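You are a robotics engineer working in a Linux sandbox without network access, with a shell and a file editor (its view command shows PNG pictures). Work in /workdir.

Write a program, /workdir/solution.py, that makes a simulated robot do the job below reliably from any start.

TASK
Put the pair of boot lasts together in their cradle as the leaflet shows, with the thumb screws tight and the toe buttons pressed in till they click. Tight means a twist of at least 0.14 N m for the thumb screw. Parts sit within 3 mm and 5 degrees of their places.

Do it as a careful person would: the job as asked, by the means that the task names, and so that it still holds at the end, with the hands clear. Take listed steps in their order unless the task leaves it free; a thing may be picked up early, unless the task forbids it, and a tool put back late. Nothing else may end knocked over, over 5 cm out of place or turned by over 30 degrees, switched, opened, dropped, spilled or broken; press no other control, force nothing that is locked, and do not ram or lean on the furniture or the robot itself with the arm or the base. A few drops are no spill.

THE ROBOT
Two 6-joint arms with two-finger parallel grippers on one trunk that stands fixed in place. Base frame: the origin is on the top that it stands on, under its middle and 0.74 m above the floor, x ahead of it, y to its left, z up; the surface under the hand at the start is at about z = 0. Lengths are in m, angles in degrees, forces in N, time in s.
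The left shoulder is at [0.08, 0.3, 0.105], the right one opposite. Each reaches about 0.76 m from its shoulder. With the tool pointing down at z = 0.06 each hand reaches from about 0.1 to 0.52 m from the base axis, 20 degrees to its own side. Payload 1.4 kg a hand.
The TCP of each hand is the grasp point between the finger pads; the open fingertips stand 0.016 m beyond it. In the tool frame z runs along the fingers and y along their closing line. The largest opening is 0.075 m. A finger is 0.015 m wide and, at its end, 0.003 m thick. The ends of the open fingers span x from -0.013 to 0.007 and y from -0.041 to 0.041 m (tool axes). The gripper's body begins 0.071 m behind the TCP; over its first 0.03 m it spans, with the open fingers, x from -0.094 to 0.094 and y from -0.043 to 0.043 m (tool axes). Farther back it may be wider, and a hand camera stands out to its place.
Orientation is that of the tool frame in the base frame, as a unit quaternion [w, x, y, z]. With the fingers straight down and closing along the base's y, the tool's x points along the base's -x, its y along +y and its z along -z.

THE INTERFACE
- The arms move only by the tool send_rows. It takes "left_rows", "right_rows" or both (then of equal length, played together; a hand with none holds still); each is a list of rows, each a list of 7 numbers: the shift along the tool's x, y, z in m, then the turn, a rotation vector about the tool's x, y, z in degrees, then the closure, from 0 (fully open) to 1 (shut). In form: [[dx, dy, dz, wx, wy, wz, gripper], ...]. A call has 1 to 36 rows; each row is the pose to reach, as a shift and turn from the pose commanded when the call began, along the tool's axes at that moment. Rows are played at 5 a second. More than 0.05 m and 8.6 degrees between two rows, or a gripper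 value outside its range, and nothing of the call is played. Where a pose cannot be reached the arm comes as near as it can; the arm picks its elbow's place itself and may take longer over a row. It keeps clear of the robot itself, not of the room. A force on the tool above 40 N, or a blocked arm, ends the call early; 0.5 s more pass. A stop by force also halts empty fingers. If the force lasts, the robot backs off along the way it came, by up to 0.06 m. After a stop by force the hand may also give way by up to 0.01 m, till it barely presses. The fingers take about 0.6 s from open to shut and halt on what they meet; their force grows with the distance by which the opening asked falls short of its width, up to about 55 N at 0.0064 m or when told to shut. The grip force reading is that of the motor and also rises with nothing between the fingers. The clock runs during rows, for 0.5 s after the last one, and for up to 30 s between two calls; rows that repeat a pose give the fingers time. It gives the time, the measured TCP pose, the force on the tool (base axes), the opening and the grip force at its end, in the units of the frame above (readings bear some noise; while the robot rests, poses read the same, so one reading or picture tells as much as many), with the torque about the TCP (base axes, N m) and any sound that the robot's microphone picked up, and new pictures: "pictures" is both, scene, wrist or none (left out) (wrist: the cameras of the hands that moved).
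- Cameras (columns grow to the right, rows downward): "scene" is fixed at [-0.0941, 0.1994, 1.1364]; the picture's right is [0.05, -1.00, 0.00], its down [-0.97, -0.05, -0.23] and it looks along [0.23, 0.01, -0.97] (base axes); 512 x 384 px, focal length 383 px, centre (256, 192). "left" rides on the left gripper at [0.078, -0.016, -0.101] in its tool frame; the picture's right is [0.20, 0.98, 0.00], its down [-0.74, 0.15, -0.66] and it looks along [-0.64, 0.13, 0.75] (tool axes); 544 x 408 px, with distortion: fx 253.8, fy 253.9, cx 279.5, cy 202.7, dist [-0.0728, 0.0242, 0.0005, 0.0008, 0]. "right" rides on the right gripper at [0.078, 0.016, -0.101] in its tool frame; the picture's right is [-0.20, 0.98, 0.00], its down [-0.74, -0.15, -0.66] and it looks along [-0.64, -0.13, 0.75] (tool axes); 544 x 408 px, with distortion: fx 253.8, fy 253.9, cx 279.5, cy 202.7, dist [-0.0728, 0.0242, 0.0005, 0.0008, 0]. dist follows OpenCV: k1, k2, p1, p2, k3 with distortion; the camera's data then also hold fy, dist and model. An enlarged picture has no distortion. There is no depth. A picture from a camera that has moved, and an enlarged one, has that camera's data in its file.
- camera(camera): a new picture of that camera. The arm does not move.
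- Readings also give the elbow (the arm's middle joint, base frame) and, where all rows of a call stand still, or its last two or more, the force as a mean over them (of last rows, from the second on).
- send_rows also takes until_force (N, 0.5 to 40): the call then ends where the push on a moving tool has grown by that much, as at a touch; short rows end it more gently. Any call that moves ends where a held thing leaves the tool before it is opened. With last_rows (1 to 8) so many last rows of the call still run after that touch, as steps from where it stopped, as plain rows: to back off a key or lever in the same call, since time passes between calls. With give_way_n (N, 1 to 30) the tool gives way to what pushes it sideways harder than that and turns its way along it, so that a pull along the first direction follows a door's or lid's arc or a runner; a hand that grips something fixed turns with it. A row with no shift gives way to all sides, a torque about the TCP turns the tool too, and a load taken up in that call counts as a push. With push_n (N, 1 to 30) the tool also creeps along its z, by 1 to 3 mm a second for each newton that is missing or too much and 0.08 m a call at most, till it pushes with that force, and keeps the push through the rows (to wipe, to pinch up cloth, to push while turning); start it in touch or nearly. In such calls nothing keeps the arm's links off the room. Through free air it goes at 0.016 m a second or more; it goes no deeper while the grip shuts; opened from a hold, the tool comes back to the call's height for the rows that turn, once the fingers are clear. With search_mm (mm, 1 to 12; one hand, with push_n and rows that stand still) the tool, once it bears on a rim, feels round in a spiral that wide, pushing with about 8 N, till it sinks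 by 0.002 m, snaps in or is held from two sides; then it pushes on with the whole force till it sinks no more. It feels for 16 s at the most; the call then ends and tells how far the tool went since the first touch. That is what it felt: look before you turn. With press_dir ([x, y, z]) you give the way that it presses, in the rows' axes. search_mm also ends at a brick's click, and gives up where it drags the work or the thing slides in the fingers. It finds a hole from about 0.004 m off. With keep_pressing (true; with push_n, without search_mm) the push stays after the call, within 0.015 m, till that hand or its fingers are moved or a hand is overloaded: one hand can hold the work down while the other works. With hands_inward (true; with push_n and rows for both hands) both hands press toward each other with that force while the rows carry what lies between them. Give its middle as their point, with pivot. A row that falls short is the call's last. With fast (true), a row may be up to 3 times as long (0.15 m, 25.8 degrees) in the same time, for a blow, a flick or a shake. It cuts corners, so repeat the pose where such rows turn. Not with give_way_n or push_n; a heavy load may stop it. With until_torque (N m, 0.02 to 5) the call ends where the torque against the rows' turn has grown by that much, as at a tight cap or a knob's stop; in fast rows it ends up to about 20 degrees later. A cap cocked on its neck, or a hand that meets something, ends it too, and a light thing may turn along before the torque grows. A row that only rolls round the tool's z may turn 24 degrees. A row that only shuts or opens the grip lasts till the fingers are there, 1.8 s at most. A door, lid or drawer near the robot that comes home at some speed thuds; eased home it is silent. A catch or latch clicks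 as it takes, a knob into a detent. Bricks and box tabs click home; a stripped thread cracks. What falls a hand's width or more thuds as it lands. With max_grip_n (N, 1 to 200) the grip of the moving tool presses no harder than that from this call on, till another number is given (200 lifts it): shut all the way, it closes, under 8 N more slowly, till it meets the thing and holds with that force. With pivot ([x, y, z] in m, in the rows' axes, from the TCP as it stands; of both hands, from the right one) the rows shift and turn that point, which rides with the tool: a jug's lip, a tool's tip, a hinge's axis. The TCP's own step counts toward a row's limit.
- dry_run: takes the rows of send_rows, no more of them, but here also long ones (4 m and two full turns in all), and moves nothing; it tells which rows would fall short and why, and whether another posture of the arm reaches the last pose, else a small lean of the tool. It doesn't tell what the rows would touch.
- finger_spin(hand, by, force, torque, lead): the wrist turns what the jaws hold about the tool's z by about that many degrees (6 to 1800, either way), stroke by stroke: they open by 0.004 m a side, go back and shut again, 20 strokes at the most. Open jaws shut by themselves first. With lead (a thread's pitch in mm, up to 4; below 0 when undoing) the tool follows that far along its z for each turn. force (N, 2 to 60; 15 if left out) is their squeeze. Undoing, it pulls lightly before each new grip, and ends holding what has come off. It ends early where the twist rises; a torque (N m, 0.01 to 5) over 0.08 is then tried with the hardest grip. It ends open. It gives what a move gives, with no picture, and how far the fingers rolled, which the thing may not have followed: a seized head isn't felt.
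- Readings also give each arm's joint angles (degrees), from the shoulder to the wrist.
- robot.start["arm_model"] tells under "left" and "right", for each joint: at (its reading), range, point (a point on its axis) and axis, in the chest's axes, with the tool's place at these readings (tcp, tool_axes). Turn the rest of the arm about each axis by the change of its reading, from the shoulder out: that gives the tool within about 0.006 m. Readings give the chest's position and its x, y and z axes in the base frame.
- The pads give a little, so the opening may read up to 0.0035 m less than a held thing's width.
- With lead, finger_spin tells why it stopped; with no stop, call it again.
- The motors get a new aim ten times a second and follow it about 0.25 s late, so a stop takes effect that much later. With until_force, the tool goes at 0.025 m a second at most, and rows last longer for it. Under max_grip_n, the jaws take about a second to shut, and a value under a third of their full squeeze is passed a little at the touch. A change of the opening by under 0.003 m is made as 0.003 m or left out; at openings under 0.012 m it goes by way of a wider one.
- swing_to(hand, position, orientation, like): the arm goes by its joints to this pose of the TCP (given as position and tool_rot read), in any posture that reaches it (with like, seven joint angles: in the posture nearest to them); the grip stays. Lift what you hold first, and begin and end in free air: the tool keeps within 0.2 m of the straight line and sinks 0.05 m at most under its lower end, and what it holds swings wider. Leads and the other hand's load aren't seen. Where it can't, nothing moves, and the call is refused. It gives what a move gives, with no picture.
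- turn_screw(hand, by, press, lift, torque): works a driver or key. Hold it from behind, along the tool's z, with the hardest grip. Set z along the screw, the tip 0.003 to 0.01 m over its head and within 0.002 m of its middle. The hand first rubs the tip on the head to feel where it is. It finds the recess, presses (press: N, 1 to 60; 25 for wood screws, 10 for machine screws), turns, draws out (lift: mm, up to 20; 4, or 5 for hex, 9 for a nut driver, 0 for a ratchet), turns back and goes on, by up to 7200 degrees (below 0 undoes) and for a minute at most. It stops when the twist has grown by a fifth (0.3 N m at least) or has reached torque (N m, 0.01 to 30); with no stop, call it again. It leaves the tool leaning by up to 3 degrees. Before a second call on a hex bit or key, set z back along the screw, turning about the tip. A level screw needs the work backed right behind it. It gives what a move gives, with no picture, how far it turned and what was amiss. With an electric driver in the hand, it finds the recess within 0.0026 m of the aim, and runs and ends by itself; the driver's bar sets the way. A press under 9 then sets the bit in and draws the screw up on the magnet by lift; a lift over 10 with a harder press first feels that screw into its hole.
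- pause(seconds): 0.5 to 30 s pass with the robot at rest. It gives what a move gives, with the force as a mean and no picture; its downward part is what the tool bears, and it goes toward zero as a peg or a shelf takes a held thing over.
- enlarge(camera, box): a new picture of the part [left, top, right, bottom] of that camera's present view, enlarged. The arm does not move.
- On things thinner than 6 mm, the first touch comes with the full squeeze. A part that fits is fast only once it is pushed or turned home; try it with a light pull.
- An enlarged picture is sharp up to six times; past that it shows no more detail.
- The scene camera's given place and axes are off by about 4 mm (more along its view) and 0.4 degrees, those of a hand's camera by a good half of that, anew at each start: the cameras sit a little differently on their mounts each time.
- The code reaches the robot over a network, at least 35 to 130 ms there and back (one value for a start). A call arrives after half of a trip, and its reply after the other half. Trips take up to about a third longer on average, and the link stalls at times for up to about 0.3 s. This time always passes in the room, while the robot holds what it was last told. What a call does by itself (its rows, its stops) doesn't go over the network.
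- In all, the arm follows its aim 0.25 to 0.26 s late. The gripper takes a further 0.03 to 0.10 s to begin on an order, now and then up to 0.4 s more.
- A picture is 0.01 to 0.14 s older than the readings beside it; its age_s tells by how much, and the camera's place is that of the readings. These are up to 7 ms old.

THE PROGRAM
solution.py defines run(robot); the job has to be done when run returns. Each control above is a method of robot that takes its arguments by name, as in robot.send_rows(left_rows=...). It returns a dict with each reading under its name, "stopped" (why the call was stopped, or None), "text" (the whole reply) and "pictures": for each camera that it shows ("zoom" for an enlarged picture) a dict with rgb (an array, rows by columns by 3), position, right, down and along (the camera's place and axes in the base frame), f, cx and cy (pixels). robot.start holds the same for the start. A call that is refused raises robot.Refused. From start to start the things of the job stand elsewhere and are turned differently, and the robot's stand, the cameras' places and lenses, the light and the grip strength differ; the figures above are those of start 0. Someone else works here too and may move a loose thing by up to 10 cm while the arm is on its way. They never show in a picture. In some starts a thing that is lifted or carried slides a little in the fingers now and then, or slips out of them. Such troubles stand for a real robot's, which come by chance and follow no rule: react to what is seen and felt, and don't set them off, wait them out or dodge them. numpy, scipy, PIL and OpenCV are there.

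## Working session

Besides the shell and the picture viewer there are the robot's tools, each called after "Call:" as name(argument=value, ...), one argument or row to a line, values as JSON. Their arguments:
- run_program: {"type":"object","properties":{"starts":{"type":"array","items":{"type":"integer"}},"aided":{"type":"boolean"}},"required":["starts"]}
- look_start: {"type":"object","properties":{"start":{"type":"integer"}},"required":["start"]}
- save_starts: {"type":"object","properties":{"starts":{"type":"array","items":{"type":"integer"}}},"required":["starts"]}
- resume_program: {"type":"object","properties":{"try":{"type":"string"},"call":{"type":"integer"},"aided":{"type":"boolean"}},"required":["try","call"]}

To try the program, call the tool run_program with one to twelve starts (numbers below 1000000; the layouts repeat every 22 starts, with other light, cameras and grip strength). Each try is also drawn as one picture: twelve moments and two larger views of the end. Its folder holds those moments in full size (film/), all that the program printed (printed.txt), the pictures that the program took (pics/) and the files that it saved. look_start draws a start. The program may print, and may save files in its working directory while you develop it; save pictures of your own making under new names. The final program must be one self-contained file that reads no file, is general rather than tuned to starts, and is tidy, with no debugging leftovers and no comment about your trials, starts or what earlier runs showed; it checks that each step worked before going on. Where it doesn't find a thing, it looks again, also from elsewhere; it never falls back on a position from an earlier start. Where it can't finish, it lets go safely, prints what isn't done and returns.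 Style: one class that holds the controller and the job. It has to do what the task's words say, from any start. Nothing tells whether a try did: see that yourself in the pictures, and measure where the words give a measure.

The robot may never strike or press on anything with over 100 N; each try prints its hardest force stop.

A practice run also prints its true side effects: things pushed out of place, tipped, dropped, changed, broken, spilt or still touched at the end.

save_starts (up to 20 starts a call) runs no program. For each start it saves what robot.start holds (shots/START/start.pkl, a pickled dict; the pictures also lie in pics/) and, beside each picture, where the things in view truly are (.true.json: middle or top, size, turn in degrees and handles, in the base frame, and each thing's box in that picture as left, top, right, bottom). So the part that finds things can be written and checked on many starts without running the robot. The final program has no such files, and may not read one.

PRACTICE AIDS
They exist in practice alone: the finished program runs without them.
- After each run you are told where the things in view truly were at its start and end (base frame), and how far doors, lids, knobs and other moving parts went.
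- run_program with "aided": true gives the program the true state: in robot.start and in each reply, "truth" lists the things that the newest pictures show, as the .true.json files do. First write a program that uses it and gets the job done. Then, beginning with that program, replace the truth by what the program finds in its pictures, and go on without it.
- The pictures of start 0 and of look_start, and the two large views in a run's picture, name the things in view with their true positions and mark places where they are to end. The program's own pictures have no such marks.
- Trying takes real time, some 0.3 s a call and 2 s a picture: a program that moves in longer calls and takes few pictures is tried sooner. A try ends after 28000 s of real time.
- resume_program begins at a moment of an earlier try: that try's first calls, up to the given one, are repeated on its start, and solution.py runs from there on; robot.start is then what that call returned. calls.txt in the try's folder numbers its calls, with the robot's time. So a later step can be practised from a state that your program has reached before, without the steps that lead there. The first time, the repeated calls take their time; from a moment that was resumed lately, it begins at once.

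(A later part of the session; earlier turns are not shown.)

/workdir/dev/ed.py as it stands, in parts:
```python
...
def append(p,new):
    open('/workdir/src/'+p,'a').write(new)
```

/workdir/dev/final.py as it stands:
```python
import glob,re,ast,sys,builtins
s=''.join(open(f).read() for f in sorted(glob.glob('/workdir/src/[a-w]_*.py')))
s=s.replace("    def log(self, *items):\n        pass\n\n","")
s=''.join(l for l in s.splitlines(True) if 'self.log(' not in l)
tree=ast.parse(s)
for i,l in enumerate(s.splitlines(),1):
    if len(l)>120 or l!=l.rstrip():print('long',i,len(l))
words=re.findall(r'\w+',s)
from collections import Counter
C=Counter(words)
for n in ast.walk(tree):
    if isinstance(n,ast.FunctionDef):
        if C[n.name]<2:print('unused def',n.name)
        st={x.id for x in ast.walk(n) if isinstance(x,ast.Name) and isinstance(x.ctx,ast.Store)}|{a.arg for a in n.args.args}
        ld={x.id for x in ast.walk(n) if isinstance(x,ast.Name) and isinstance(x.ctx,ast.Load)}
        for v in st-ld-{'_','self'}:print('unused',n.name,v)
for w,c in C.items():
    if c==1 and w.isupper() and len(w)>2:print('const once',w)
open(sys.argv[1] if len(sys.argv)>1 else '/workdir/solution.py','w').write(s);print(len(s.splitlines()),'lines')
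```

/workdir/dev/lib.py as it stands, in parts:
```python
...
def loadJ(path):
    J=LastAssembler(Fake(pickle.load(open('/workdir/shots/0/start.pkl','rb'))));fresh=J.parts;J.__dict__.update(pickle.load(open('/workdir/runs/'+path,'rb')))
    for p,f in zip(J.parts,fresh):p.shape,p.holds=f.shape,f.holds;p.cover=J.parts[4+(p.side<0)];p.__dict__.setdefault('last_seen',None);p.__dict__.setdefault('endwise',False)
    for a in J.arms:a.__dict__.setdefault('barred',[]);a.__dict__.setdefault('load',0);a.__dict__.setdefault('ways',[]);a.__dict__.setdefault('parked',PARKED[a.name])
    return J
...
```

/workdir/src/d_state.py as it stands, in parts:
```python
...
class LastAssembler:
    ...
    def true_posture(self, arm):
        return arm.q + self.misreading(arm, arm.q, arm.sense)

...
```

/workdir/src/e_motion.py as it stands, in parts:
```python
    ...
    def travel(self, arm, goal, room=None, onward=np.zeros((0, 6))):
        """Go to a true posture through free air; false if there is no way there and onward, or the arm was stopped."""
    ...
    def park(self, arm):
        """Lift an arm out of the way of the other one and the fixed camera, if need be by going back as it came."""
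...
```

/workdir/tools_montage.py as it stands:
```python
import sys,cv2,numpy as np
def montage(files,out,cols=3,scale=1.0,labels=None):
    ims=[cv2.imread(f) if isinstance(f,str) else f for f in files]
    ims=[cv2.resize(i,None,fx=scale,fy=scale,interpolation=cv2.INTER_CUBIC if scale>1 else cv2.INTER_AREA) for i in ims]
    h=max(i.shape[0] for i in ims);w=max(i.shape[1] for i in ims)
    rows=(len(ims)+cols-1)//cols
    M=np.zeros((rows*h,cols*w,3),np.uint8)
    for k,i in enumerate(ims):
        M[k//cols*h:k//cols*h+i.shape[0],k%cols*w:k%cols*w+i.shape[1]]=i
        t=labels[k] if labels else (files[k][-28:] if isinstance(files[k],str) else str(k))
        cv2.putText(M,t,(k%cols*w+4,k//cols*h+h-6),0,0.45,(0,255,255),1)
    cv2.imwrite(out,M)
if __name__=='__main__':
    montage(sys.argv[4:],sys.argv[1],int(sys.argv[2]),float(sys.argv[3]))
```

```bash
cd /workdir; cat src/i_job.py src/g_plan.py src/c_wgrasp.py; cat dev/t13.py; cat dev/mock.py
```

```text
    # ------------------------------------------------------------------------------- the job

    def find(self, part):
        """Search for a missing part, first round where it was last seen."""
        distances = norm(PLACES[:, :2] - (self.cradle.pose[:3, 3] if part.last_seen is None else part.last_seen)[:2])
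        self.unsearched = np.maximum(self.unsearched, ramp(distances, 0.2, 0.12) * (part.last_seen is not None))
        self.dismissed = []
        likely = ramp(distances, 0.65, 0.45) if part.last_seen is None else 0.02 + ramp(distances, 0.2, 0.1)
        self.search(likely, lambda: part.pose is not None)
        return part.pose is not None

    def look_round(self, part):
        """Look from close by at whatever seems to hem a part in."""
        spot = part.pose[:3, 3].copy()
        near = norm(CELLS[..., :2] - spot[:2]) < 0.13
        arm = min(self.arms, key=lambda arm: norm(shoulder(arm.side) - spot) + 0.1 * (arm is not self.busy))
        self.employ(arm)
        self.scan(arm, layers(ROOM_LEVELS)[:, near].reshape(-1, 3), lambda: 0.02 + ~self.clear[:, near].ravel(), 4,
                  around=spot)

    def next_move(self, part, aside):
        """Plan a move. If none is good, look closer, and then allow for the map making small things too tall."""
        self.clutter, self.daring = None, 0.0
        for arm in self.arms:
            offset = (part.pose[:3, 3] - shoulder(arm.side))[:2]
            arm.parked = PARKED[arm.name] + BOW * (offset[0] < 0 and norm(offset) < 0.14)
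        move = self.plan(part, aside)
        if move is None or move.cost > 14:
            self.look_round(part)
            for self.daring in DARING:
                self.clutter = None
                move = self.plan(part, aside) if part.pose is not None else None
                if move and move.cost < HOPELESS:
                    break
        if move and (move.arm is not self.busy or move.arm.sightings < 2):
            self.employ(move.arm)
            move = self.plan(part, aside) if part.pose is not None else None
        return move

    def carry_out(self, move, part):
        """Make one move with a part: to its seat if that can be done, else to a better place on the table."""
        arm = move.arm
        self.employ(arm)
        source, inserted = part.pose, False
        if source is not None and self.pick(arm, part, move.grasp, move.hold):
            self.inspect(arm, part)
            self.log('in hand', to_twist(move.grasp @ part.pose) / np.r_[[MM] * 3, [DEGREE] * 3])
            if move.leaving:
                self.set_down(arm, part, move.leaving)
            else:
                inserted = self.insert(arm, part)
        if inserted or part.pose is None and part.kind != 'instep' and norm(
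                (part.last_seen - self.seat(part)[:3, 3])[:2]) < 10 * MM:
            self.check_seated(arm, part)
        self.put_away(arm)
        if self.still_held(arm):
            self.set_down(arm, part, Record(places=source[None], rests=source[None], costs=[0]))

    def put_away(self, arm):
        """Set down on clear table whatever a hand still holds."""
        for height in (0, 4, 10):
            for leaving in self.leavings(arm.held) if self.still_held(arm) else []:
                leaving.places = shift(0, 0, height * MM) @ leaving.places
                self.set_down(arm, arm.held, leaving)
                if not self.still_held(arm):
                    return
                arm.barred = []

    def in_the_way(self, part):
        """Whether a small part lies on the cradle, or so near it that the lasts would hem it in."""
        outside = (np.abs(apply(inverse(self.cradle.pose) @ part.pose, part.shape.points)[:, :2]) - PLATE * MM).max(1)
        if part.kind in BLOCKS or part.seated or outside.min() > 0.06:
            return False
        rooms = [self.room(arm, without=part, parked=True, later=True) for arm in self.arms]
        return outside.min() < 0.005 or all(self.takes(arm, room, part, part.holds[0]).costs.min() > 6
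                                            for arm, room in zip(self.arms, rooms))

    def bring(self, part, there, aside=False):
        """Move a part till it is there, finding it again whenever it is lost."""
        patience = 5 if aside else 12
        if part.endwise:
            self.lose(part)
        while not part.holder and (part.pose is not None or self.find(part)):
            if there():
                return True
            move = self.next_move(part, aside) if patience > 0 else None
            self.log('move', part.name, move and (move.arm.name, round(move.cost, 1), move.leaving and round(np.arccos(move.leaving.places[0, 2, 2]) / DEGREE), move.hold.opening, self.daring))
            if move:
                self.carry_out(move, part)
            elif part.pose is not None or patience <= 0:
                break
            patience -= 6 if move and move.cost > HOPELESS else 1
        return False

    def complete(self, part):
        """Seat a part, after clearing the cradle for it, and fasten it if it is a screw or a button."""
        self.latched = False
        for _ in range(3):
            for arm in self.arms:
                arm.barred, self.snags = [], []
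                self.put_away(arm)
            if any(arm.held for arm in self.arms):
                return
            for other in self.parts if part.kind in BLOCKS else []:
                if other.pose is not None and self.in_the_way(other):
                    self.bring(other, lambda: not self.in_the_way(other), aside=True)
            for _ in range(3):
                if part.done or not self.bring(part, lambda: part.seated):
                    break
                part.done = {'screw': self.tighten, 'button': self.press}.get(part.kind, bool)(part)
            if part.done or part.pose is None:
                return

    def begin(self):
        """Raise the arms and look the table over; false if there is no cradle."""
        for arm in self.arms:
            self.wake(arm)
        if not self.find_cradle():
            return False
        self.search(ramp(np.abs(PLACES[:, 1] - self.cradle.pose[1, 3]), 0.65, 0.45),
                    lambda: not self.missing(COLOURS), 1)
        self.surveyed = True
        return True

    def review(self):
        """Look the work over once more: a last that has left its pocket counts as not done."""
        for side in SIDES.values():
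            self.loosen_last(side, (3, 2, 1.5), 0.6)
        marks = np.concatenate([apply(self.seat(part), part.shape.sparse[:12]) for part in self.parts])
        self.scan(self.busy, marks, lambda: np.ones(len(marks)), 3, around=marks.mean(0))
        for fore in self.pair('fore'):
            self.log('review', fore.name, fore.seated and (fore.pose - self.seat(fore))[:3, 3] / MM)
            if fore.seated and norm((fore.pose - self.seat(fore))[:3, 3]) > 6 * MM:
                fore.seated = fore.done = False

    def assemble(self):
        """Go through the leaflet's steps; a part waits till the blocks under it are in."""
        for index, part in enumerate(self.parts):
            under = [other for other in self.parts[:index] if other.side == part.side and other.kind in BLOCKS]
            if not part.done and all(other.done for other in under):
                try:
                    self.complete(part)
                except self.robot.Refused:
                    self.resync(self.busy)
                self.log('DONE' if part.done else 'FAILED', part.name)

    def finish(self):
        """Let go of anything that is still held, as low as it will go, and take the hands clear."""
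        for arm in self.arms:
            self.put_away(arm)
            if self.still_held(arm):
                height = apply(self.world_pose(arm.held), arm.held.shape.points)[:, 2].min()
                self.steer(arm, shift(0, 0, -height) @ self.tool(arm), learn=0, until_force=6)
                self.let_go(arm)
        for arm in self.arms:
            self.park(arm)

    def work(self):
        if self.begin():
            for _ in range(2):
                self.assemble()
            self.review()
        self.finish()
        undone = [f'{part.name} ({"not fastened" if part.seated else "not in place"})'
                  for part in self.parts if not part.done]
        print('Not done: ' + ', '.join(undone) if undone else 'Both lasts are assembled in the cradle.')


def run(robot):
    LastAssembler(robot).work()

    # ------------------------------------------------------------------------------- planning

    def last_frame(self, kind, side):
        """The frame of a last as its seated block of that kind has it, or else as the cradle has it."""
        for part in self.pair(kind):
            if part.side == side and part.seated:
                return part.pose @ shift(*np.negative(ORIGINS[kind]) * MM)
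        return self.cradle.pose @ shift(*np.r_[HEEL_IN_CRADLE, POCKET_FLOOR] * [MM, -side * MM, MM]) @ turn(Z, 180)

    def seat(self, part):
        """Where a part belongs, given how the parts before it lie."""
        handling = HANDLING[part.kind]
        place, mark = (apply(self.last_frame(kind, part.side), np.array([[along * MM, 0, 0]]))[0]
                       for kind, along in (handling.by, handling.toward))
        heading = turn(Z, np.degrees(np.arctan2(place[1] - mark[1], place[0] - mark[0])))
        return shift(*place) @ heading @ shift(*np.subtract(ORIGINS[part.kind], (handling.by[1], 0, 0)) * MM)

    def stance_costs(self, arm, room, tools, hold, exact, rise):
        """How awkward it is to have the tool at each pose, back from it and above it; infinite if it can't be.

        Up to the exact height the tool has to keep its direction; farther off it may lean.
        """
        flat = tools.reshape(-1, 4, 4)
        spheres = hand_spheres(arm.side, hold.opening * MM)
        needed = np.r_[leeway(spheres) - self.daring / 9, [0.011] * sum(map(len, ARM_SPHERES.values())), 0]
        spare, (slack, guard, roll) = np.where(flat[:, 2, 2] < -0.2, 99.0, -99), np.ones((3, len(flat)))
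        for up, back in dict.fromkeys([(0, 0), (exact, 0), (rise, 0), (0, hold.back)]):
            live = np.flatnonzero((spare > 3) & (slack > 0))
            there = shift(0, 0, up * MM) @ flat[live] @ shift(0, 0, -back * MM)
            postures = self.postures(arm, self.leaned(arm, there) if up > exact or back else there)
            spare[live] = np.minimum(spare[live], self.within_limits(arm, postures))
            live, postures = live[spare[live] > 3], postures[spare[live] > 3]
            gaps = self.gaps(arm, postures, room, spheres) - needed
            roll[live] = np.maximum(roll[live], np.abs(postures[:, 4] - 90))
            slack[live], guard[live] = np.minimum(slack[live], gaps.min(1)), np.minimum(guard[live], gaps[:, -1])
        costs = 1.5 * np.exp(-abs(slack) / 0.003) + 2 * np.exp(-abs(spare - 3) / 5) + 0.6 * (1 + flat[:, 2, 2])
        costs += 4 * ramp(guard, 2.5 * GUARD_DOUBT, 0) + 1.5 * ramp(roll, 35, 70)
        return np.where((spare > 3) & (slack > 0), costs, np.inf).reshape(tools.shape[:-2])

    def table_costs(self, arm, room, hold, poses, grasps):
        """The cost of taking or leaving a part in each pose with each grasp."""
        return self.stance_costs(arm, room, poses[..., None, :, :] @ grasps, hold, 0, LIFT)

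    def seating_costs(self, arm, room, part, grasps):
        """The cost of seating a part in each of its attitudes with each grasp."""
        handling, (attitudes, dislikes) = HANDLING[part.kind], attitudes_of(part)
        low = handling.stages[-1][2] + handling.slack
        tools = (self.seat(part) @ shift(0, 0, low * MM) @ attitudes)[:, None] @ grasps
        costs = self.stance_costs(arm, room, tools, part.holds[0], *(handling.approach[i][2] - low for i in (-1, 0)))
        return costs + dislikes[:, None] + blindness(part, grasps)

    def spare_places(self, part, attitude, rest, dislike):
        """Poses in which a part may be let go on clear table, those in which it will rest, and their costs."""
        free = self.clear[0] & ~footprint(self.standing_points(part))
        free = cv2.distanceTransform(free.astype(np.uint8), cv2.DIST_L2, 3) * CELL
        spots = PLACES[(free[cells_under(PLACES)] > 0.03) & (PLACES[:, 0] < 0.5) & (PLACES[:, 0] > 0.02)]
        upright = part.kind in PROFILES and rest[2, 2] == 1
        spots = (pose(position=spots)[:, None] @ turn(Z, [0] if upright else np.arange(0, 360, 15))).reshape(-1, 4, 4)
        spots = self.random.permutation(spots)[:8000]
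        margins = free[cells_under(apply(spots @ rest, part.shape.sparse))].min(1)
        chosen = np.flatnonzero(margins > 0.015)[:120 if upright else 1200]
        spots, costs = spots[chosen], dislike + 2 * np.exp((0.015 - margins[chosen]) / 0.02)
        costs += 3 * ramp(spots[:, 0, 3], 0.15, 0) + norm((spots - self.world_pose(part))[:, :2, 3])
        return Record(places=spots @ lying(part, attitude, rest), rests=spots @ lying(part, rest, rest), costs=costs,
                      step=15 if upright else 180)

    def leavings(self, part):
        return (self.spare_places(part, turn(axis, tilt), turn(axis, rest), dislike)
                for axis, tilt, rest, dislike in LEAVINGS[part.kind])

    def takes(self, arm, room, part, hold):
        """For each grasp of a hold: the cheapest way to turn it about the part as that lies now, and its cost."""
        spins = spins_of(part, part.pose[None], 15 if hold is part.holds[0] else 5)[0]
        costs = self.table_costs(arm, room, hold, spins, hold.grasps)
        extra = hold.dislikes + 0.7 * (arm is not self.busy) + 3 * (hold is not part.holds[0])
        return Record(arm=arm, hold=hold, costs=costs.min(0) + extra, extra=extra,
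                      grasps=inverse(part.pose) @ spins[costs.argmin(0)] @ hold.grasps)

    def plan(self, part, aside=False):
        """The next move of a part: an arm, a grasp, and a place to set it down, or none if it goes to its seat.

        A part that no grasp can take straight to its seat is set down where one can. Gives None if it can't be had.
        """
        now, later = ({arm.name: self.room(arm, without=part, parked=True, later=when) for arm in self.arms}
                      for when in (False, aside))
        options, moves = [self.takes(arm, now[arm.name], part, part.holds[0]) for arm in self.arms], []
        for option in options:
            option.seating = self.seating_costs(option.arm, later[option.arm.name], part, option.hold.grasps).min(0)
            costs = option.costs + option.seating + np.where(aside, np.inf, 0)
            moves.append(Record(cost=costs.min(), arm=option.arm, hold=option.hold, leaving=None,
                                grasp=option.grasps[costs.argmin()]))
        others = [self.takes(arm, now[arm.name], part, hold) for arm in self.arms for hold in part.holds[1:]
                  if min(option.costs.min() for option in options) > 4 or min(move.cost for move in moves) > 14]
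        for count, leaving in enumerate(self.leavings(part)):
            if min(move.cost for move in moves) > (14 if count else 6):
                moves += self.detours(part, leaving, now, options + others, later, options)
        if min(move.cost for move in moves) > HOPELESS and part.kind in BLOCKS and part.pose[2, 2] < 0.7:
            releases = np.array([lying(part, turn(axis, tilt), np.eye(4)) for axis, tilt, *_ in LEAVINGS[part.kind]])
            for option in options + others:
                merits = steepness(option, releases)
                option.seating = np.where(merits > 0, 10 - 8 * merits, np.inf)
            leaving = self.spare_places(part, *[pose(part.pose[:3, :3])] * 2, 0)
            moves += self.detours(part, leaving, now, options + others, now, options + others)
        move = min(moves, key=lambda move: move.cost)
        return move if np.isfinite(move.cost) else None

    def detours(self, part, leaving, now, firsts, later, seconds):
        """For each first option the best move that sets a part down, counting in the best second one from there."""
        def usable(option, costs, places):
            merits = steepness(option, spins_of(part, places[:1], leaving.step)[0])
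            possible = np.flatnonzero((merits > 0) & np.isfinite(costs))
            return sorted(possible, key=lambda i: costs[i] - 2 * merits[i])[:12]

        def through(option, costs, places, rooms):
            arm, hold, cheapest = option.arm, option.hold, usable(option, costs, places)
            table, spins = np.full((len(places), len(costs)), np.inf), spins_of(part, places, leaving.step)
            table[:, cheapest] = self.table_costs(arm, rooms[arm.name], hold, spins, hold.grasps[cheapest]).min(1)
            return table + costs

        firsts = [option for option in firsts if len(leaving.places) and usable(option, option.costs, leaving.places)]
        if not firsts:
            return []
        onward = np.min([through(option, option.seating + option.extra, leaving.rests, later).min(1)
                         for option in seconds], 0)
        moves = []
        for option in sorted(firsts, key=lambda option: option.costs.min())[:6]:
            costs = through(option, option.costs, leaving.places, now)
            costs += (1 + leaving.costs + np.minimum(onward, HOPELESS))[:, None]
            place, grasp = np.unravel_index(costs.argmin(), costs.shape)
            chosen = Record(places=leaving.places[[place]], rests=leaving.rests[[place]], costs=[0])
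            moves.append(Record(cost=costs.min(), arm=option.arm, hold=option.hold, grasp=option.grasps[grasp],
                                leaving=chosen))
        return moves


# ------------------------------------------------------------------------------------------ grasps and fits

# For each kind of part, in millimetres. 'by' and 'toward' name a thing and a distance from the heel: these give the
# seat its place and its heading. 'approach' leads, in the seat's frame, to where the part is aimed, and 'stages'
# lead on to where it is let go; there it may stay 'slack' too high. 'depth' is how far it goes in, 'proud' how
# far it stands out till it is fastened and 'back' where the hand is clear of it.
HANDLING = {
    'fore': Record(by=('cradle', 220), toward=('cradle', 126), approach=((-1.5, 0, 45), (-1.5, 0, 11)),
                   stages=((-1.5, 0, 3), (1.5, 0, -2)), slack=2.5, depth=7, proud=0, back=55),
    'heel': Record(by=('fore', 126), toward=('cradle', 20), approach=((-2.5, 0, 78), (-2.5, 0, 54)),
                   stages=((-2.5, 0, 44), (1, 0, 42), (0.5, 0, 28), (0.3, 0, 11), (0, 0, -2)), slack=2.5, depth=49,
                   proud=0, back=75),
    'instep': Record(by=('fore', 153), toward=('heel', SCREW_HOLE), approach=((12, 0, 58), (6, 0, 17), (1, 0, 15)),
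                     stages=((-1, 0, 13), (-0.5, 0, 5), (0, 0, -2)), slack=2.5, depth=10, proud=0, back=55),
    'screw': Record(by=('instep', SCREW_HOLE), toward=('instep', 0), approach=((0, 0, 80), (0, 0, 57)),
                    stages=((0, 0, 47), (0, 0, 36), (0, 0, 24)), slack=2.5, depth=53, proud=5, back=45),
    'thimble': Record(by=('heel', BORE), toward=('heel', 0), approach=((0, 0, 60), (0, 0, 38)),
                      stages=((0, 0, 28), (0, 0, 19), (0, 0, 10)), slack=2.5, depth=34, proud=0, back=45),
    'button': Record(by=('fore', SOCKET), toward=('fore', 0), approach=((0, 0, 40), (0, 0, 13)),
                     stages=((0, 0, -1.5),), slack=4.5, depth=7, proud=0, back=45)}

# How a button can lodge in its socket: how far it then lies off its seat, outward and upward, and how it is tilted.
BUTTON_ASKEW = ((6.1, 2.6, 43), (-1.3, 0.8, 120))

# Ways to hold a part: its width between the fingers and their opening, in millimetres. For a turned part also the
# height on its axis where they close. Then by how many degrees the hand is turned over from its usual side.
# Only the first way seats a part; the others fetch it from awkward places or set it upright.
HOLDS = {'fore': ((26, 42), (26, 35), (26, 42, 0, 180), (6, 19)),
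         'heel': ((54, 75), (54, 68), (54, 75, 0, 180), (50, 64, 0, 90)),
         'instep': ((54, 72), (54, 66), (54, 75, 0, 180), (48, 62, 0, 90)),
         'screw': ((22, 34, 0, 0), (22, 27.5, 0, 0), (6, 14, -16, 0), (6, 14, -28, 0)),
         'thimble': ((21, 33, 0, 0), (21, 26.5, 0, 0), (14, 24, -24, 0)),
         'button': ((14, 24, 2, 0), (14, 19.5, 0, 0), (19, 27, -3.5, 90), (19, 27, -3.5, -90), (7.6, 13, -10.5, 0))}
LIFT = 45

# Ways to leave a part on the table: an axis, its tilt about it when let go and at rest, and how much that is disliked.
LEAVINGS = {'fore': ((Y, 0, 0, 0), (Y, 40, 0, 2), (Y, 62, 0, 4)),
            'heel': ((Y, 0, 0, 0), (X, 20, 0, 1), (X, -20, 0, 1), (X, 29, 0, 2), (X, -29, 0, 2),
                     (Y, 45, 0, 3), (Y, -45, 0, 3)),
            'instep': ((Y, 0, 0, 0), (Y, 35, 0, 1), (Y, -35, 0, 1), (Y, 55, 0, 2), (X, 40, 0, 1), (X, -40, 0, 1)),
            'screw': ((Y, 82, 82, 0), (Y, 122, 82, 4)), 'thimble': ((Y, 0, 0, 0), (Y, 84, 84, 3), (Y, 122, 84, 5)),
            'button': ((Y, 90, 90, 0), (Y, 0, 0, 3), (Y, 112, 90, 4))}

# Where the blocks are pinched (distance from the heel, height), and where on the pads a turned part is held
# (tool x and z); each with how much it is disliked.
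PINCHES = {'fore': ((117, 19, 0), (117, 27, 0.6), (117, 34, 1.5)), 'heel': ((70, 48, 0), (70, 62, 0.7), (70, 78, 1.5)),
           'instep': ((112, 66, 0), (112, 71, 0.4), (112, 78, 1.2))}
PAD_SPOTS = ((0, 7, 0), (0, 10, 0.3), (1, 12, 0.8), (1.5, 14, 1.5), (4, 14, 3), (-1, 14, 3))


def block_grasps(part, twist):
    """Across a block's flanks or its tenon, from above or from below; by its dowel; or from a side by sole and top."""
    def place(along, across, height):
        return shift(*np.subtract((along, across * part.side, height), ORIGINS[part.kind]) * MM)

    if twist == 90:
        for along, across, heading, tilt in grid((102, 110, 126), (-16, -9, 9, 16), (0, 180), np.arange(-45, 46, 7.5)):
            if along > SLOT and part.kind == 'instep':
                break
            yield (place(along, across, ORIGINS[part.kind][2] + 24.5) @ turn(X, -90 * np.sign(across) * part.side)
                   @ turn(Z, heading) @ DOWN @ turn(Y, tilt) @ shift(0, 0, -8 * MM),
                   abs(across) / 12 + (tilt / 30) ** 2)
        return
    tilts = np.arange(52.5, 300, 7.5) if twist else np.arange(-60, 46, 7.5)
    for along, height, dislike in PINCHES[part.kind]:
        middle = np.mean([flank(along, side, height - 8)[0, 1] for side in (1, -1)]) * (part.kind != 'fore')
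        for heading, tilt, roll in grid((0, 180), tilts, [0] if part.kind == 'fore' or twist else (0, -11, 11)):
            yield (place(along, middle, height) @ turn(Z, heading) @ turn(X, roll) @ DOWN @ turn(Y, tilt)
                   @ shift(0, 0, -8 * MM), dislike + (not twist) * (tilt / 30) ** 2 + (roll / 7) ** 2)
    for heading, tilt in grid(np.arange(0, 360, 15), (-15, 0, 15)) if part.kind == 'fore' and not twist else []:
        yield place(*DOWEL, DECK + 5) @ turn(Z, heading) @ DOWN @ turn(Y, tilt) @ shift(-1.5 * MM, 0, -12.5 * MM), 6


def hold_of(part, width, opening, height=0, twist=0):
    """A way to hold a part, with the tool poses in its frame that keep the open hand clear, and their dislikes."""
    found = block_grasps(part, twist) if part.kind in BLOCKS else [
        (shift(0, 0, height * MM) @ turn(X, twist) @ DOWN @ turn(Y, tilt) @ shift(-x * MM, 0, -z * MM), dislike)
        for tilt in np.arange(-180, 180, 7.5) for x, z, dislike in PAD_SPOTS]
    grasps, dislikes = map(np.array, zip(*found))
    spheres = hand_spheres(0, opening * MM)
    centres = apply(grasps[:, None] @ shift(0, 0, np.arange(0, -0.05, -0.01)), spheres[:, :3])
    gaps = cKDTree(part.shape.points).query(centres)[0] - spheres[:, 3]
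    clear = (gaps - 0.06 * norm(spheres[:, :3] - [0, 0, 0.016]).clip(0, 0.05)).min((1, 2)) > 0
    return Record(width=width, opening=opening, back=HANDLING[part.kind].back, across=twist == 0,
                  grasps=grasps[clear], dislikes=dislikes[clear])


def lying(part, attitude, rest):
    """The pose in which a part with that attitude touches the table, on the spot about which it will tip to rest."""
    foot = part.shape.points[[apply(attitude, part.shape.points)[:, 2].argmin()]]
    return shift(*(apply(rest, foot) * [1, 1, 0] - apply(attitude, foot))[0]) @ attitude


def steepness(option, poses):
    """For each grasp: how steeply the hand can come down on a part in one of these poses; 0 if it meets the table."""
    spheres, tools = hand_spheres(option.arm.side, option.hold.opening * MM), poses[:, None] @ option.hold.grasps
    heights = apply(tools, spheres[:, :3])[..., 2] - spheres[:, 3] - leeway(spheres)
    return np.max((heights > 0).all(-1) * ramp(tools[..., 2, 2], -0.3, -1), 0)


def spins_of(part, places, step):
    """For each place of a part the poses that it can't be told from, beginning with one whose y is level."""
    if part.kind in BLOCKS:
        return places[:, None]
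    first = np.degrees(np.arctan2(places[:, 2, 1], places[:, 2, 0]))
    return places[:, None] @ turn(Z, first[:, None] + np.arange(0, 360, step))


def attitudes_of(part):
    """How a part may be turned as it goes into its seat, and how much each way is disliked; a button may lean."""
    spins, leans = grid([0] if part.kind in BLOCKS else np.arange(0, 360, 15),
                        (0, -7.5, 7.5) if part.kind == 'button' else [0]).T
    tip = shift(0, 0, part.shape.points[:, 2].min())
    return tip @ turn(Z, spins) @ turn(Y, leans) @ inverse(tip), np.abs(leans) / 6


def blindness(part, grasps):
    """How badly the hand's camera would show where a held screw's tip is, or the tenon under a held heel."""
    if part.kind == 'heel':
        tenon = apply(inverse(grasps @ camera_mount(part.side)), np.array([[85, 0, -10]]) * MM)[:, 0]
        return np.maximum(ramp(np.abs(tenon[:, 1] / tenon[:, 2]), 0.7, 1.5), 1.5 * (grasps[:, 0, 0] < 0))
    sideways = np.degrees(np.arccos(unit(apply(grasps, camera_mount(1)[None, :3, 3])[:, 0])[:, 2]))
    return 4 * (part.kind == 'screw') * (ramp(sideways, 27, 12) + ramp(sideways, 65, 90))
from mock import *
class M(Mock):
    k=0
    def dry_run(s,**kw):
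        r=np.array(list(kw.values())[0]);assert len(r)<=36;return {'text':'every row is in reach'}
    def send_rows(s,**kw):
        r=Mock.send_rows(s,**kw);s.n+=1
        for h in SIDES:
            if h+'_rows' in kw and kw[h+'_rows'][-1][6]==1:r[h+'_opening']=s.st[h+'_opening']=.02
        if 'until_torque' in kw:
            s.k+=1
            if s.k>4:r['stopped']='torque'
        if 'push_n' in kw:r['heard']='snap'
        return r
J=loadJ(sys.argv[1]);J.wall=.79;J.latched=False;R=J.robot=M(0)
for a in J.arms:
    R.T[a.name]=a.command;a.barred=[]
exec(open('rec.py').read().split('def fmt')[1].split('def attach')[0].join(['def fmt','']))
J.log=lambda *a:a[0]!='~' and print(R.n,R.rows,*map(fmt,a))
J.inspect=lambda *a,**k:True
J.check_button=lambda a,b,*k:(J.put(b,J.seat(b),1,3),setattr(b,"seated",True))
for i in eval(sys.argv[2]):
    t=time.time();J.complete(J.parts[i]);print(J.parts[i].name,J.parts[i].done,time.time()-t)
"kinematic stand-in for the robot, to shake out coding errors"
from lib import *
class Mock:
    class Refused(Exception):pass
    def __init__(s,n):
        s.start=pickle.load(open(f'/workdir/shots/{n}/start.pkl','rb'));s.st=dict(s.start);s.n=0;s.rows=0
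        s.T={h:tool_pose(sd,np.delete(s.st[h+'_joint angles'],2)) for h,sd in SIDES.items()}
        import json;s.st['truth']=s.start['truth']=json.load(open(f'/workdir/shots/{n}/pics/000_scene.true.json'))['things']
    def rep(s,p={}):
        for h,sd in SIDES.items():s.st[h+'_joint angles']=np.insert(posture(sd,s.T[h]),2,0).tolist()
        return {**s.st,'stopped':None,'text':'','pictures':p}
    def swing_to(s,hand,position,orientation,like):
        s.T[hand]=tool_pose(SIDES[hand],np.delete(like,2));return s.rep()
    def send_rows(s,**kw):
        for h in SIDES:
            if h+'_rows' in kw:
                r=np.array(kw[h+'_rows']);P=from_twist(np.c_[r[:,:3],r[:,3:6]*DEGREE]);d=to_twist(inverse(np.r_[np.eye(4)[None],P[:-1]])@P)
                assert len(r)<=36 and norm(d[:,:3]).max()<.05 and norm(d[:,3:]).max()<8.6*DEGREE,(norm(d[:,:3]).max(),norm(d[:,3:]).max()/DEGREE)
                s.T[h]=s.T[h]@P[-1];s.rows+=len(r);s.st[h+'_opening']=.075*(1-r[-1,6])
        return s.rep()
    def pic(s,c):
        p=dict(s.start['pictures'][c])
        if c!='scene':C=s.T[c]@camera_mount(SIDES[c]);p.update(position=C[:3,3],right=C[:3,0],down=C[:3,1],along=C[:3,2])
        return p
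    def camera(s,camera):return {'text':'','pictures':{camera:s.pic(camera)}}
    def enlarge(s,camera,box):return {'text':'','pictures':{'zoom':s.pic(camera)}}
```

```bash
cd /workdir/dev; export OMP_NUM_THREADS=1 OPENBLAS_NUM_THREADS=1; cat lib.py | head -60; cat mk.sh; (timeout 200 python3 t13.py 030_start6/J_656.pkl '[10]' 2>&1 | tail -30)
```

```text
import glob,sys,pickle,time,os
sys.path.insert(0,'/workdir')
from tools_montage import montage
_src=''.join(open(f).read() for f in sorted(glob.glob('/workdir/src/[a-w]_*.py')))
open('/workdir/tmp/all_src.py','w').write(_src)
exec(compile(_src,'/workdir/tmp/all_src.py','exec'))
np.set_printoptions(precision=3,suppress=True,linewidth=170)
class Fake:
    def __init__(s,st): s.start=st
def show(view,fits,sc=1.5,gamma=.8):
    im=cv2.resize((255*(view.rgb[...,::-1]/255.)**gamma).astype(np.uint8),None,fx=sc,fy=sc,interpolation=cv2.INTER_CUBIC)
    for f in fits:
        if f is None:continue
        U=(project(view,apply(f.place,f.points))+.5)*sc-.5
        for u,m in zip(U,f.matched):
            if abs(u).max()<3000:cv2.circle(im,tuple(np.round(u*16).astype(int).tolist()),12,(0,255,255) if m>.4 else (0,0,255),-1,cv2.LINE_AA,4)
        cv2.putText(im,'%.2f'%f.share,tuple(np.median(U,0).astype(int).tolist()),0,.5,(255,0,255),2)
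    return im
KINDS={'forepart':'fore','heel part':'heel','instep block':'instep'}
def truth_pose(J,th):
    "-> thing,pose for green parts"
    n=th['name'].split(' ',1)
    if n[-1] not in KINDS:return None,None
    t=[p for p in J.parts if p.name==n[0]+' '+KINDS[n[1]]][0];P=t.shape.points;c=(P.min(0)+P.max(0))/2
    return t,shift(*th['centre'])@turn(Z,th['yaw'])@shift(*-c)
def load(run):
    L,T=pickle.load(open(glob.glob(f'/workdir/runs/{run}*/log.pkl')[0] if '_' not in run else f'/workdir/runs/{run}/log.pkl','rb'))
    for e in L:
        for p in e['pictures'].values():p['rgb']=cv2.imdecode(p['rgb'],-1)
    return L,T
def report(J,T):
    out=['cradle %s sd %s wall %.3f'%(np.round(J.cradle.pose[:3,3]*1000),np.sqrt(np.diag(J.doubt)[J.cradle.slot[:2]]).round(4)*1000,J.wall)]
    for th in T:
        t,P=truth_pose(J,th)
        if t:out.append(t.name[0]+t.kind[0]+(' MISSING' if t.pose is None else ' %s %.1f'%(np.round((J.world_pose(t)[:3,3]-P[:3,3])*1000).astype(int),rotation_vector(inverse(P)@J.world_pose(t))[2]/DEGREE)))
    for p in J.parts[6:]:
        if p.pose is None:out.append(p.name+' MISSING');continue
        W=J.world_pose(p);z=np.array(PROFILES[p.kind])[:,1];c=apply(W,np.array([[0,0,(z.min()+z.max())/2*MM]]))[0]
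        th=min([t for t in T if p.kind in t['name']] or T,key=lambda t:norm(t['centre']-c))
        out.append('%s%s %s tilt %d/%d'%(p.name[0],p.kind[0],np.round((c-th['centre'])*1000).astype(int),np.arccos(W[2,2].clip(-1,1))/DEGREE,th.get('tilt',0)))
    return '; '.join(out)
def mapimg(J,sc=4):
    h=np.logical_and.accumulate(~J.clear).sum(0);im=cv2.applyColorMap((h*50).astype(np.uint8),cv2.COLORMAP_JET)
    c=J.clutter_points();c=c[(c[:,2]>.06)&(c[:,0]<J.far+.25)]
    if len(c):im[footprint(c)]=200
    im=cv2.resize(im,None,fx=sc,fy=sc,interpolation=0)
    for t in J.known():
        for u in ((apply(J.world_pose(t),t.shape.points)[:,:2]-CELLS[0,0,:2])/CELL*sc+sc/2).astype(int).tolist():cv2.circle(im,u[::-1],0,(60,90,140) if t.kind=='cradle' else (0,255,0) if t.kind in BLOCKS else (255,255,255),-1)
    return np.ascontiguousarray(im[::-1,::-1])
class Replay:
    "feeds logged pictures; a zoom is the logged one if it covers the box's middle, else an upscaled crop"
    def __init__(s,L): s.L=L;s.start=L[0];s.i=0
    def camera(s,camera): return s.L[s.i]
    def enlarge(s,camera,box):
        c=np.add(box[:2],box[2:])/2
        for e in s.L[s.i+1:]:
            if e['call']!='enlarge':break
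            b=e['kw']['box']
            if norm(np.add(b[:2],b[2:])/2-c)<.15*(b[2]-b[0]):return e
        p=dict(s.L[s.i]['pictures'][camera]);v=make_view(p);x0,y0,x1,y1=box;k=544/(x1-x0)
#!/bin/bash
cd /workdir; cat src/[a-w]_*.py dev/rec.py dev/$1 > solution.py; python3 -m py_compile solution.py
0 0 move left button (left 4.8 None 24 0)
7 41 closed left button 0.02 [0.0013 0.0012 0.0028 0.0061 -0.0035 -0.0001]
8 47 in hand [1.3 0.0 2.8 0.0 -0.2 -0.0]
9 81 aim left button 15.8 
12 93 aim left button 2.3 
15 102 aim left button 3.1 
19 116 stage (0 0 -1.5) [-1.9 0.0 -1.5 -9.5 1.8 150.5]
22 128 over left button left 0.185
29 181 pushed 14 snap [249.3 319.9 68.7] (-0.3 -0.5 0.6)
29 181 pressed True -0.863
left button True 4.004348993301392
```

```bash
cd /workdir/dev; export OMP_NUM_THREADS=1 OPENBLAS_NUM_THREADS=1; cat > t48.py <<'E'
from mock import *
class M(Mock):
    def dry_run(s,**kw):
        r=np.array(list(kw.values())[0]);assert len(r)<=36;return {'text':'every row is in reach'}
J=loadJ('034_start17/J_675.pkl');J.wall=.79;J.latched=False;R=J.robot=M(0)
for a in J.arms:
    R.T[a.name]=a.command;a.barred=[];a.ways=[]
J.log=lambda *a:a[0]!='~' and print(R.n,R.rows,*a)
for a in J.arms:
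    print(a.name,J.true_posture(a).round(),a.parked)
    J.park(a);print(J.true_posture(a).round(),len(a.ways))
a=[a for a in J.arms if a.name=='left'][0]
for goal in ([-60,0,70,82,80,0],[-100,-10,100,82,80,20],[-142,-34,126,82,80,54]):
    print(J.travel(a,np.array(goal,float)),J.true_posture(a).round(),len(a.ways))
orig=J.travel
calls=[]
def tr(arm,goal,*k,**kw):
    if np.allclose(goal,arm.parked) and len(calls)<1:
        calls.append(1);return False
    r=orig(arm,goal,*k,**kw);print(' travel',goal.round(),r);return r
J.travel=tr
t=time.time();J.park(a);print(J.true_posture(a).round(),len(a.ways),time.time()-t)
E
timeout 200 python3 t48.py 2>&1 | tail -30
```

```text
left [ -1. -10.  59.  70.  90.  -0.] [  0. -10.  60.  70.  90.   0.]
[ -1. -10.  59.  70.  90.  -0.] 0
right [ 63.  30.  72.  76.  90. -37.] [ 20. -10.  60.  70.  90.   0.]
[ 20. -10.  60.  70.  90.   0.] 1
True [-60.   0.  71.  82.  80.   1.] 1
True [-100.  -11.  100.   81.   80.   20.] 2
True [-142.  -34.  126.   83.   80.   54.] 3
 travel [-100.  -11.  100.   81.   80.   20.] True
 travel [  0. -10.  60.  70.  90.   0.] True
[  0. -10.  60.  70.  90.  -0.] 5 0.04136824607849121
```

```bash
cd /workdir; cat dev/reds.py; python3 dev/reds.py 040_start124 040_start120 040_start121; cat runs/040_start124/printed.txt | tail -5; grep -n "grip\|set_opening" src/f_search.py src/d_state.py
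```

```text
import sys,glob,os,cv2,numpy as np
rows=[]
for d in sys.argv[1:]:
    fs=sorted(glob.glob('runs/'+d+'/pics/*.png'),key=lambda f:int(os.path.basename(f).split('_')[0]))
    print(d,[os.path.basename(f) for f in fs[-14:]])
    t=[]
    for f in [f for f in fs if 'zoom' not in f][-6:]:
        im=cv2.resize(cv2.imread(f),(520,390));cv2.putText(im,d.split('start')[1]+' '+os.path.basename(f),(5,22),0,.7,(0,255,255),2);t.append(im)
    rows+=[np.hstack(t[:3]),np.hstack(t[3:])]
cv2.imwrite('tmp/ends.png',np.vstack(rows))
040_start124 ['929_zoom.png', '933_left.png', '934_zoom.png', '935_left.png', '936_zoom.png', '941_left.png', '942_zoom.png', '946_left.png', '947_zoom.png', '949_left.png', '950_zoom.png', '960_left.png', '963_left.png', '966_left.png']
040_start120 ['731_zoom.png', '734_left.png', '735_zoom.png', '739_left.png', '740_zoom.png', '752_left.png', '753_zoom.png', '757_left.png', '758_zoom.png', '760_left.png', '761_zoom.png', '768_left.png', '771_left.png', '774_left.png']
040_start121 ['780_zoom.png', '783_left.png', '784_zoom.png', '788_left.png', '789_zoom.png', '795_left.png', '796_zoom.png', '800_left.png', '801_zoom.png', '803_left.png', '804_zoom.png', '811_left.png', '814_left.png', '817_left.png']
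Both lasts are assembled in the cradle.
src/f_search.py:432:            self.set_opening(arm, 0.0)
src/d_state.py:58:                            q=None, sense=np.zeros(6), command=None, sag=np.zeros(6), grip=0.0, opening=FULL_OPENING,
src/d_state.py:175:        view.source, view.gripper = source, np.zeros((0, 3, 3))
src/d_state.py:180:            view.gripper = apply(inverse(self.mount(source)), gripper_triangles(source.opening))
src/d_state.py:182:        view.open = cv2.erode(255 - silhouette(view, view.gripper), np.ones((7, 7)))
src/d_state.py:219:        triangles = [view.gripper]
```

View /workdir/tmp/ends.png

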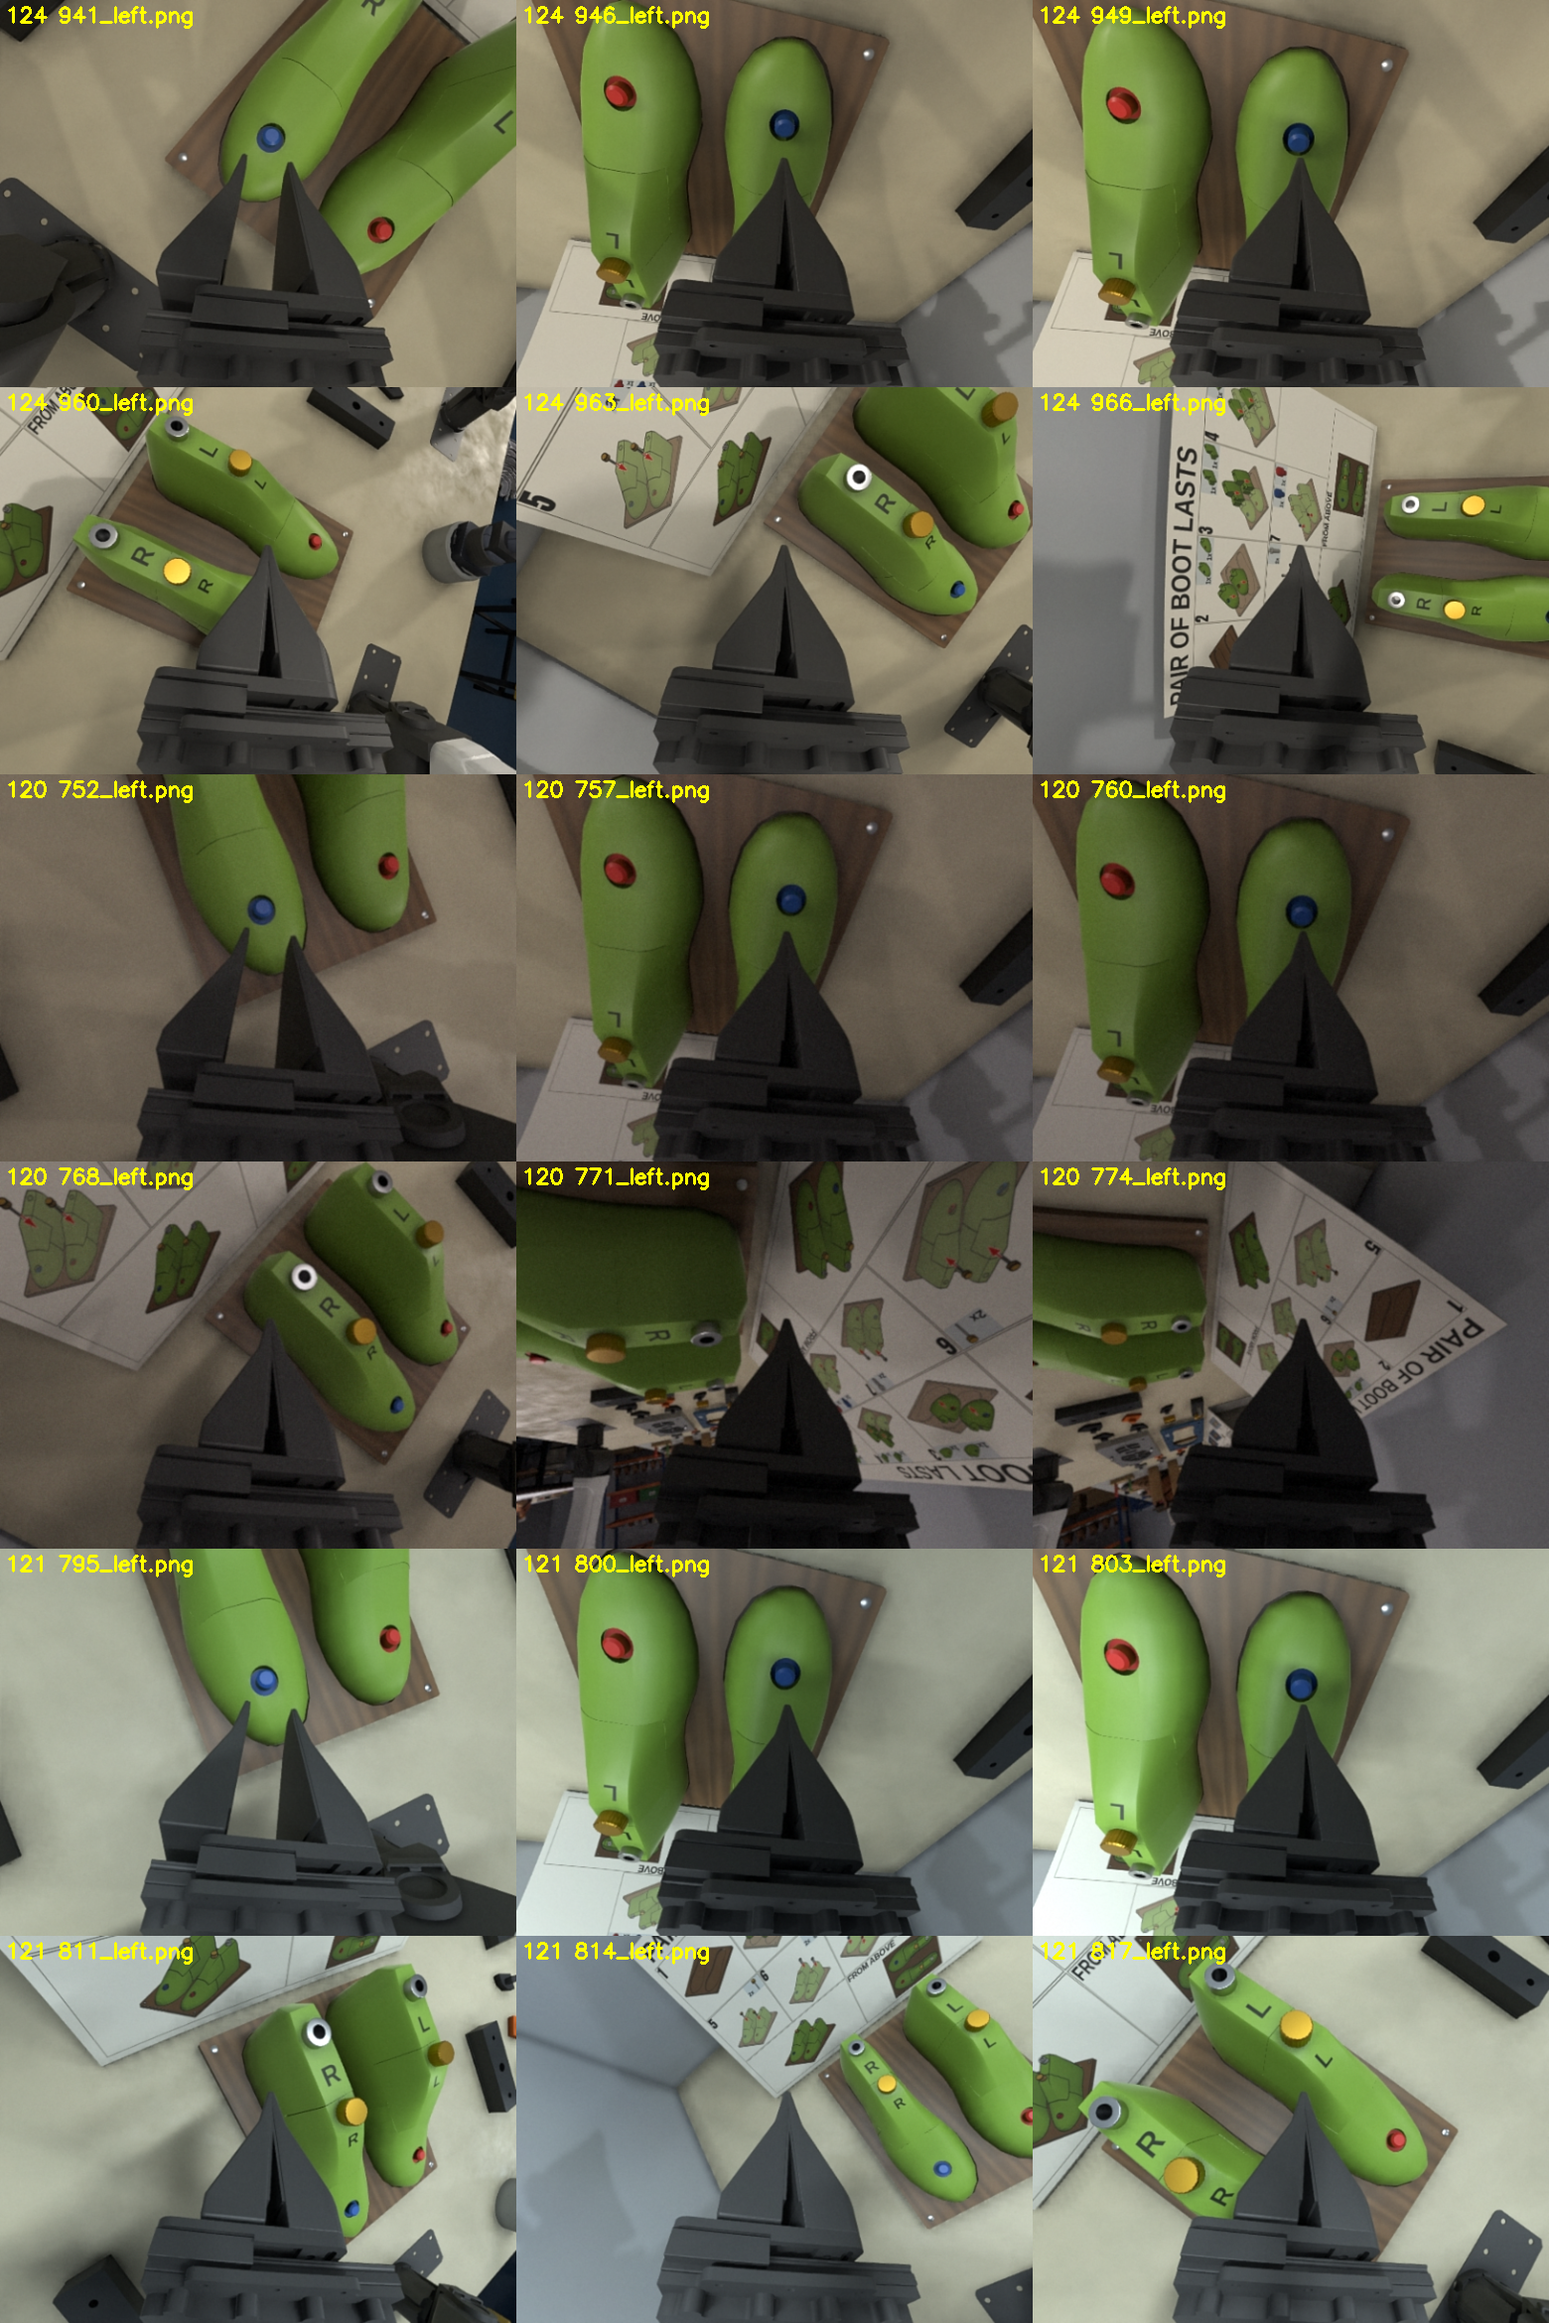

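```bash
cd /workdir; cp -r src tmp/src_041; cd dev; python3 final.py; cd ..; cp solution.py tmp/solution_041.py; diff solution.py tmp/solution_039.py; python3 -m py_compile solution.py; wc -l solution.py; sed -n 420,440p src/f_search.py
```

```text
unused def __init__
const once CV_32FC1
const once INTER_CUBIC
const once INTER_LINEAR
const once MORPH_BLACKHAT
const once BORDER_CONSTANT
const once DIST_L2
2671 lines
843c843
< HOLDS = {'fore': ((26, 42), (26, 35), (26, 42, 0, 180), (6, 19)),
---
> HOLDS = {'fore': ((26, 42), (26, 35), (26, 42, 0, 180)),
997c997
<                             load=0.0, held=None, hold=None, barred=[], ways=[], sightings=0, parked=PARKED[name])
---
>                             load=0.0, held=None, hold=None, barred=[], sightings=0, parked=PARKED[name])
1426d1425
<                 arm.ways = arm.ways[-5:] + [stops[:-1]]
1447,1449c1446,1447
<         """Lift an arm out of the way of the other one and the fixed camera, if need be by going back as it came."""
<         ways = list(arm.ways)
<         for _ in range(6):
---
>         """Lift an arm out of the way of the other one and of the fixed camera."""
>         for _ in range(3):
1453,1456c1451
<             if ways and all(self.travel(arm, stop) for stop in ways[-1][::-1]):
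<                 ways.pop()
<             elif self.tool(arm)[2, 3] < 0.2:
<                 self.withdraw(arm, up=LIFT)
---
>             self.withdraw(arm, up=LIFT)
2197c2192
<         place, wide = self.world_pose(part), max(arm.hold.opening * MM, shut + 7 * MM)
---
>         place = self.world_pose(part)
2199c2194
<         self.set_opening(arm, wide)
---
>         self.set_opening(arm, arm.hold.opening * MM)
2201c2196
<             if arm.opening < shut + 5 * MM:
---
>             if arm.opening < min(shut + 5 * MM, (arm.hold.opening - 2) * MM):
2204c2199
<                 self.set_opening(arm, wide)
---
>                 self.set_opening(arm, arm.hold.opening * MM)
2671 solution.py
        return shown * 0.254 / distance * np.sqrt(steepness)

    def tick_off(self, view):
        """Places need less searching once a picture has shown them, above all if it showed them bare."""
        shown = ramp(self.sight(view.source, self.true_posture(view.source)[None], PLACES)[0], 0.25, 0.7)
        bare = seen_at(view, cv2.erode(ground(view) & view.open, np.ones((9, 9))), PLACES)
        self.unsearched *= 1 - shown * (0.4 + 0.55 * bare) * (self.aim_doubt(view) < 1.5)

    def scan(self, arm, places, needs, count, enough=lambda: False, around=None):
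        """Look at places from up to so many sides, each time from where most of the present needs are met."""
        used = []
        while len(used) < count and not enough():
            self.set_opening(arm, 0.0)
            room = self.room(arm, floor=SAFE_HEIGHT if self.missing(BLOCKS) else 0.05)
            postures, weights = self.lookouts(arm, room, around), needs()
            wanted = np.flatnonzero(weights > 0.3 * np.quantile(weights, 0.97) * self.random.random(len(weights)))
            if len(wanted) == 0 or len(postures) == 0:
                return
            wanted = self.random.permutation(wanted)[:500]
            gains = ramp(self.sight(arm, postures, places[wanted]), 0.25, 0.75) @ weights[wanted]
            cameras = self.tool(arm, postures) @ self.mount(arm)
```

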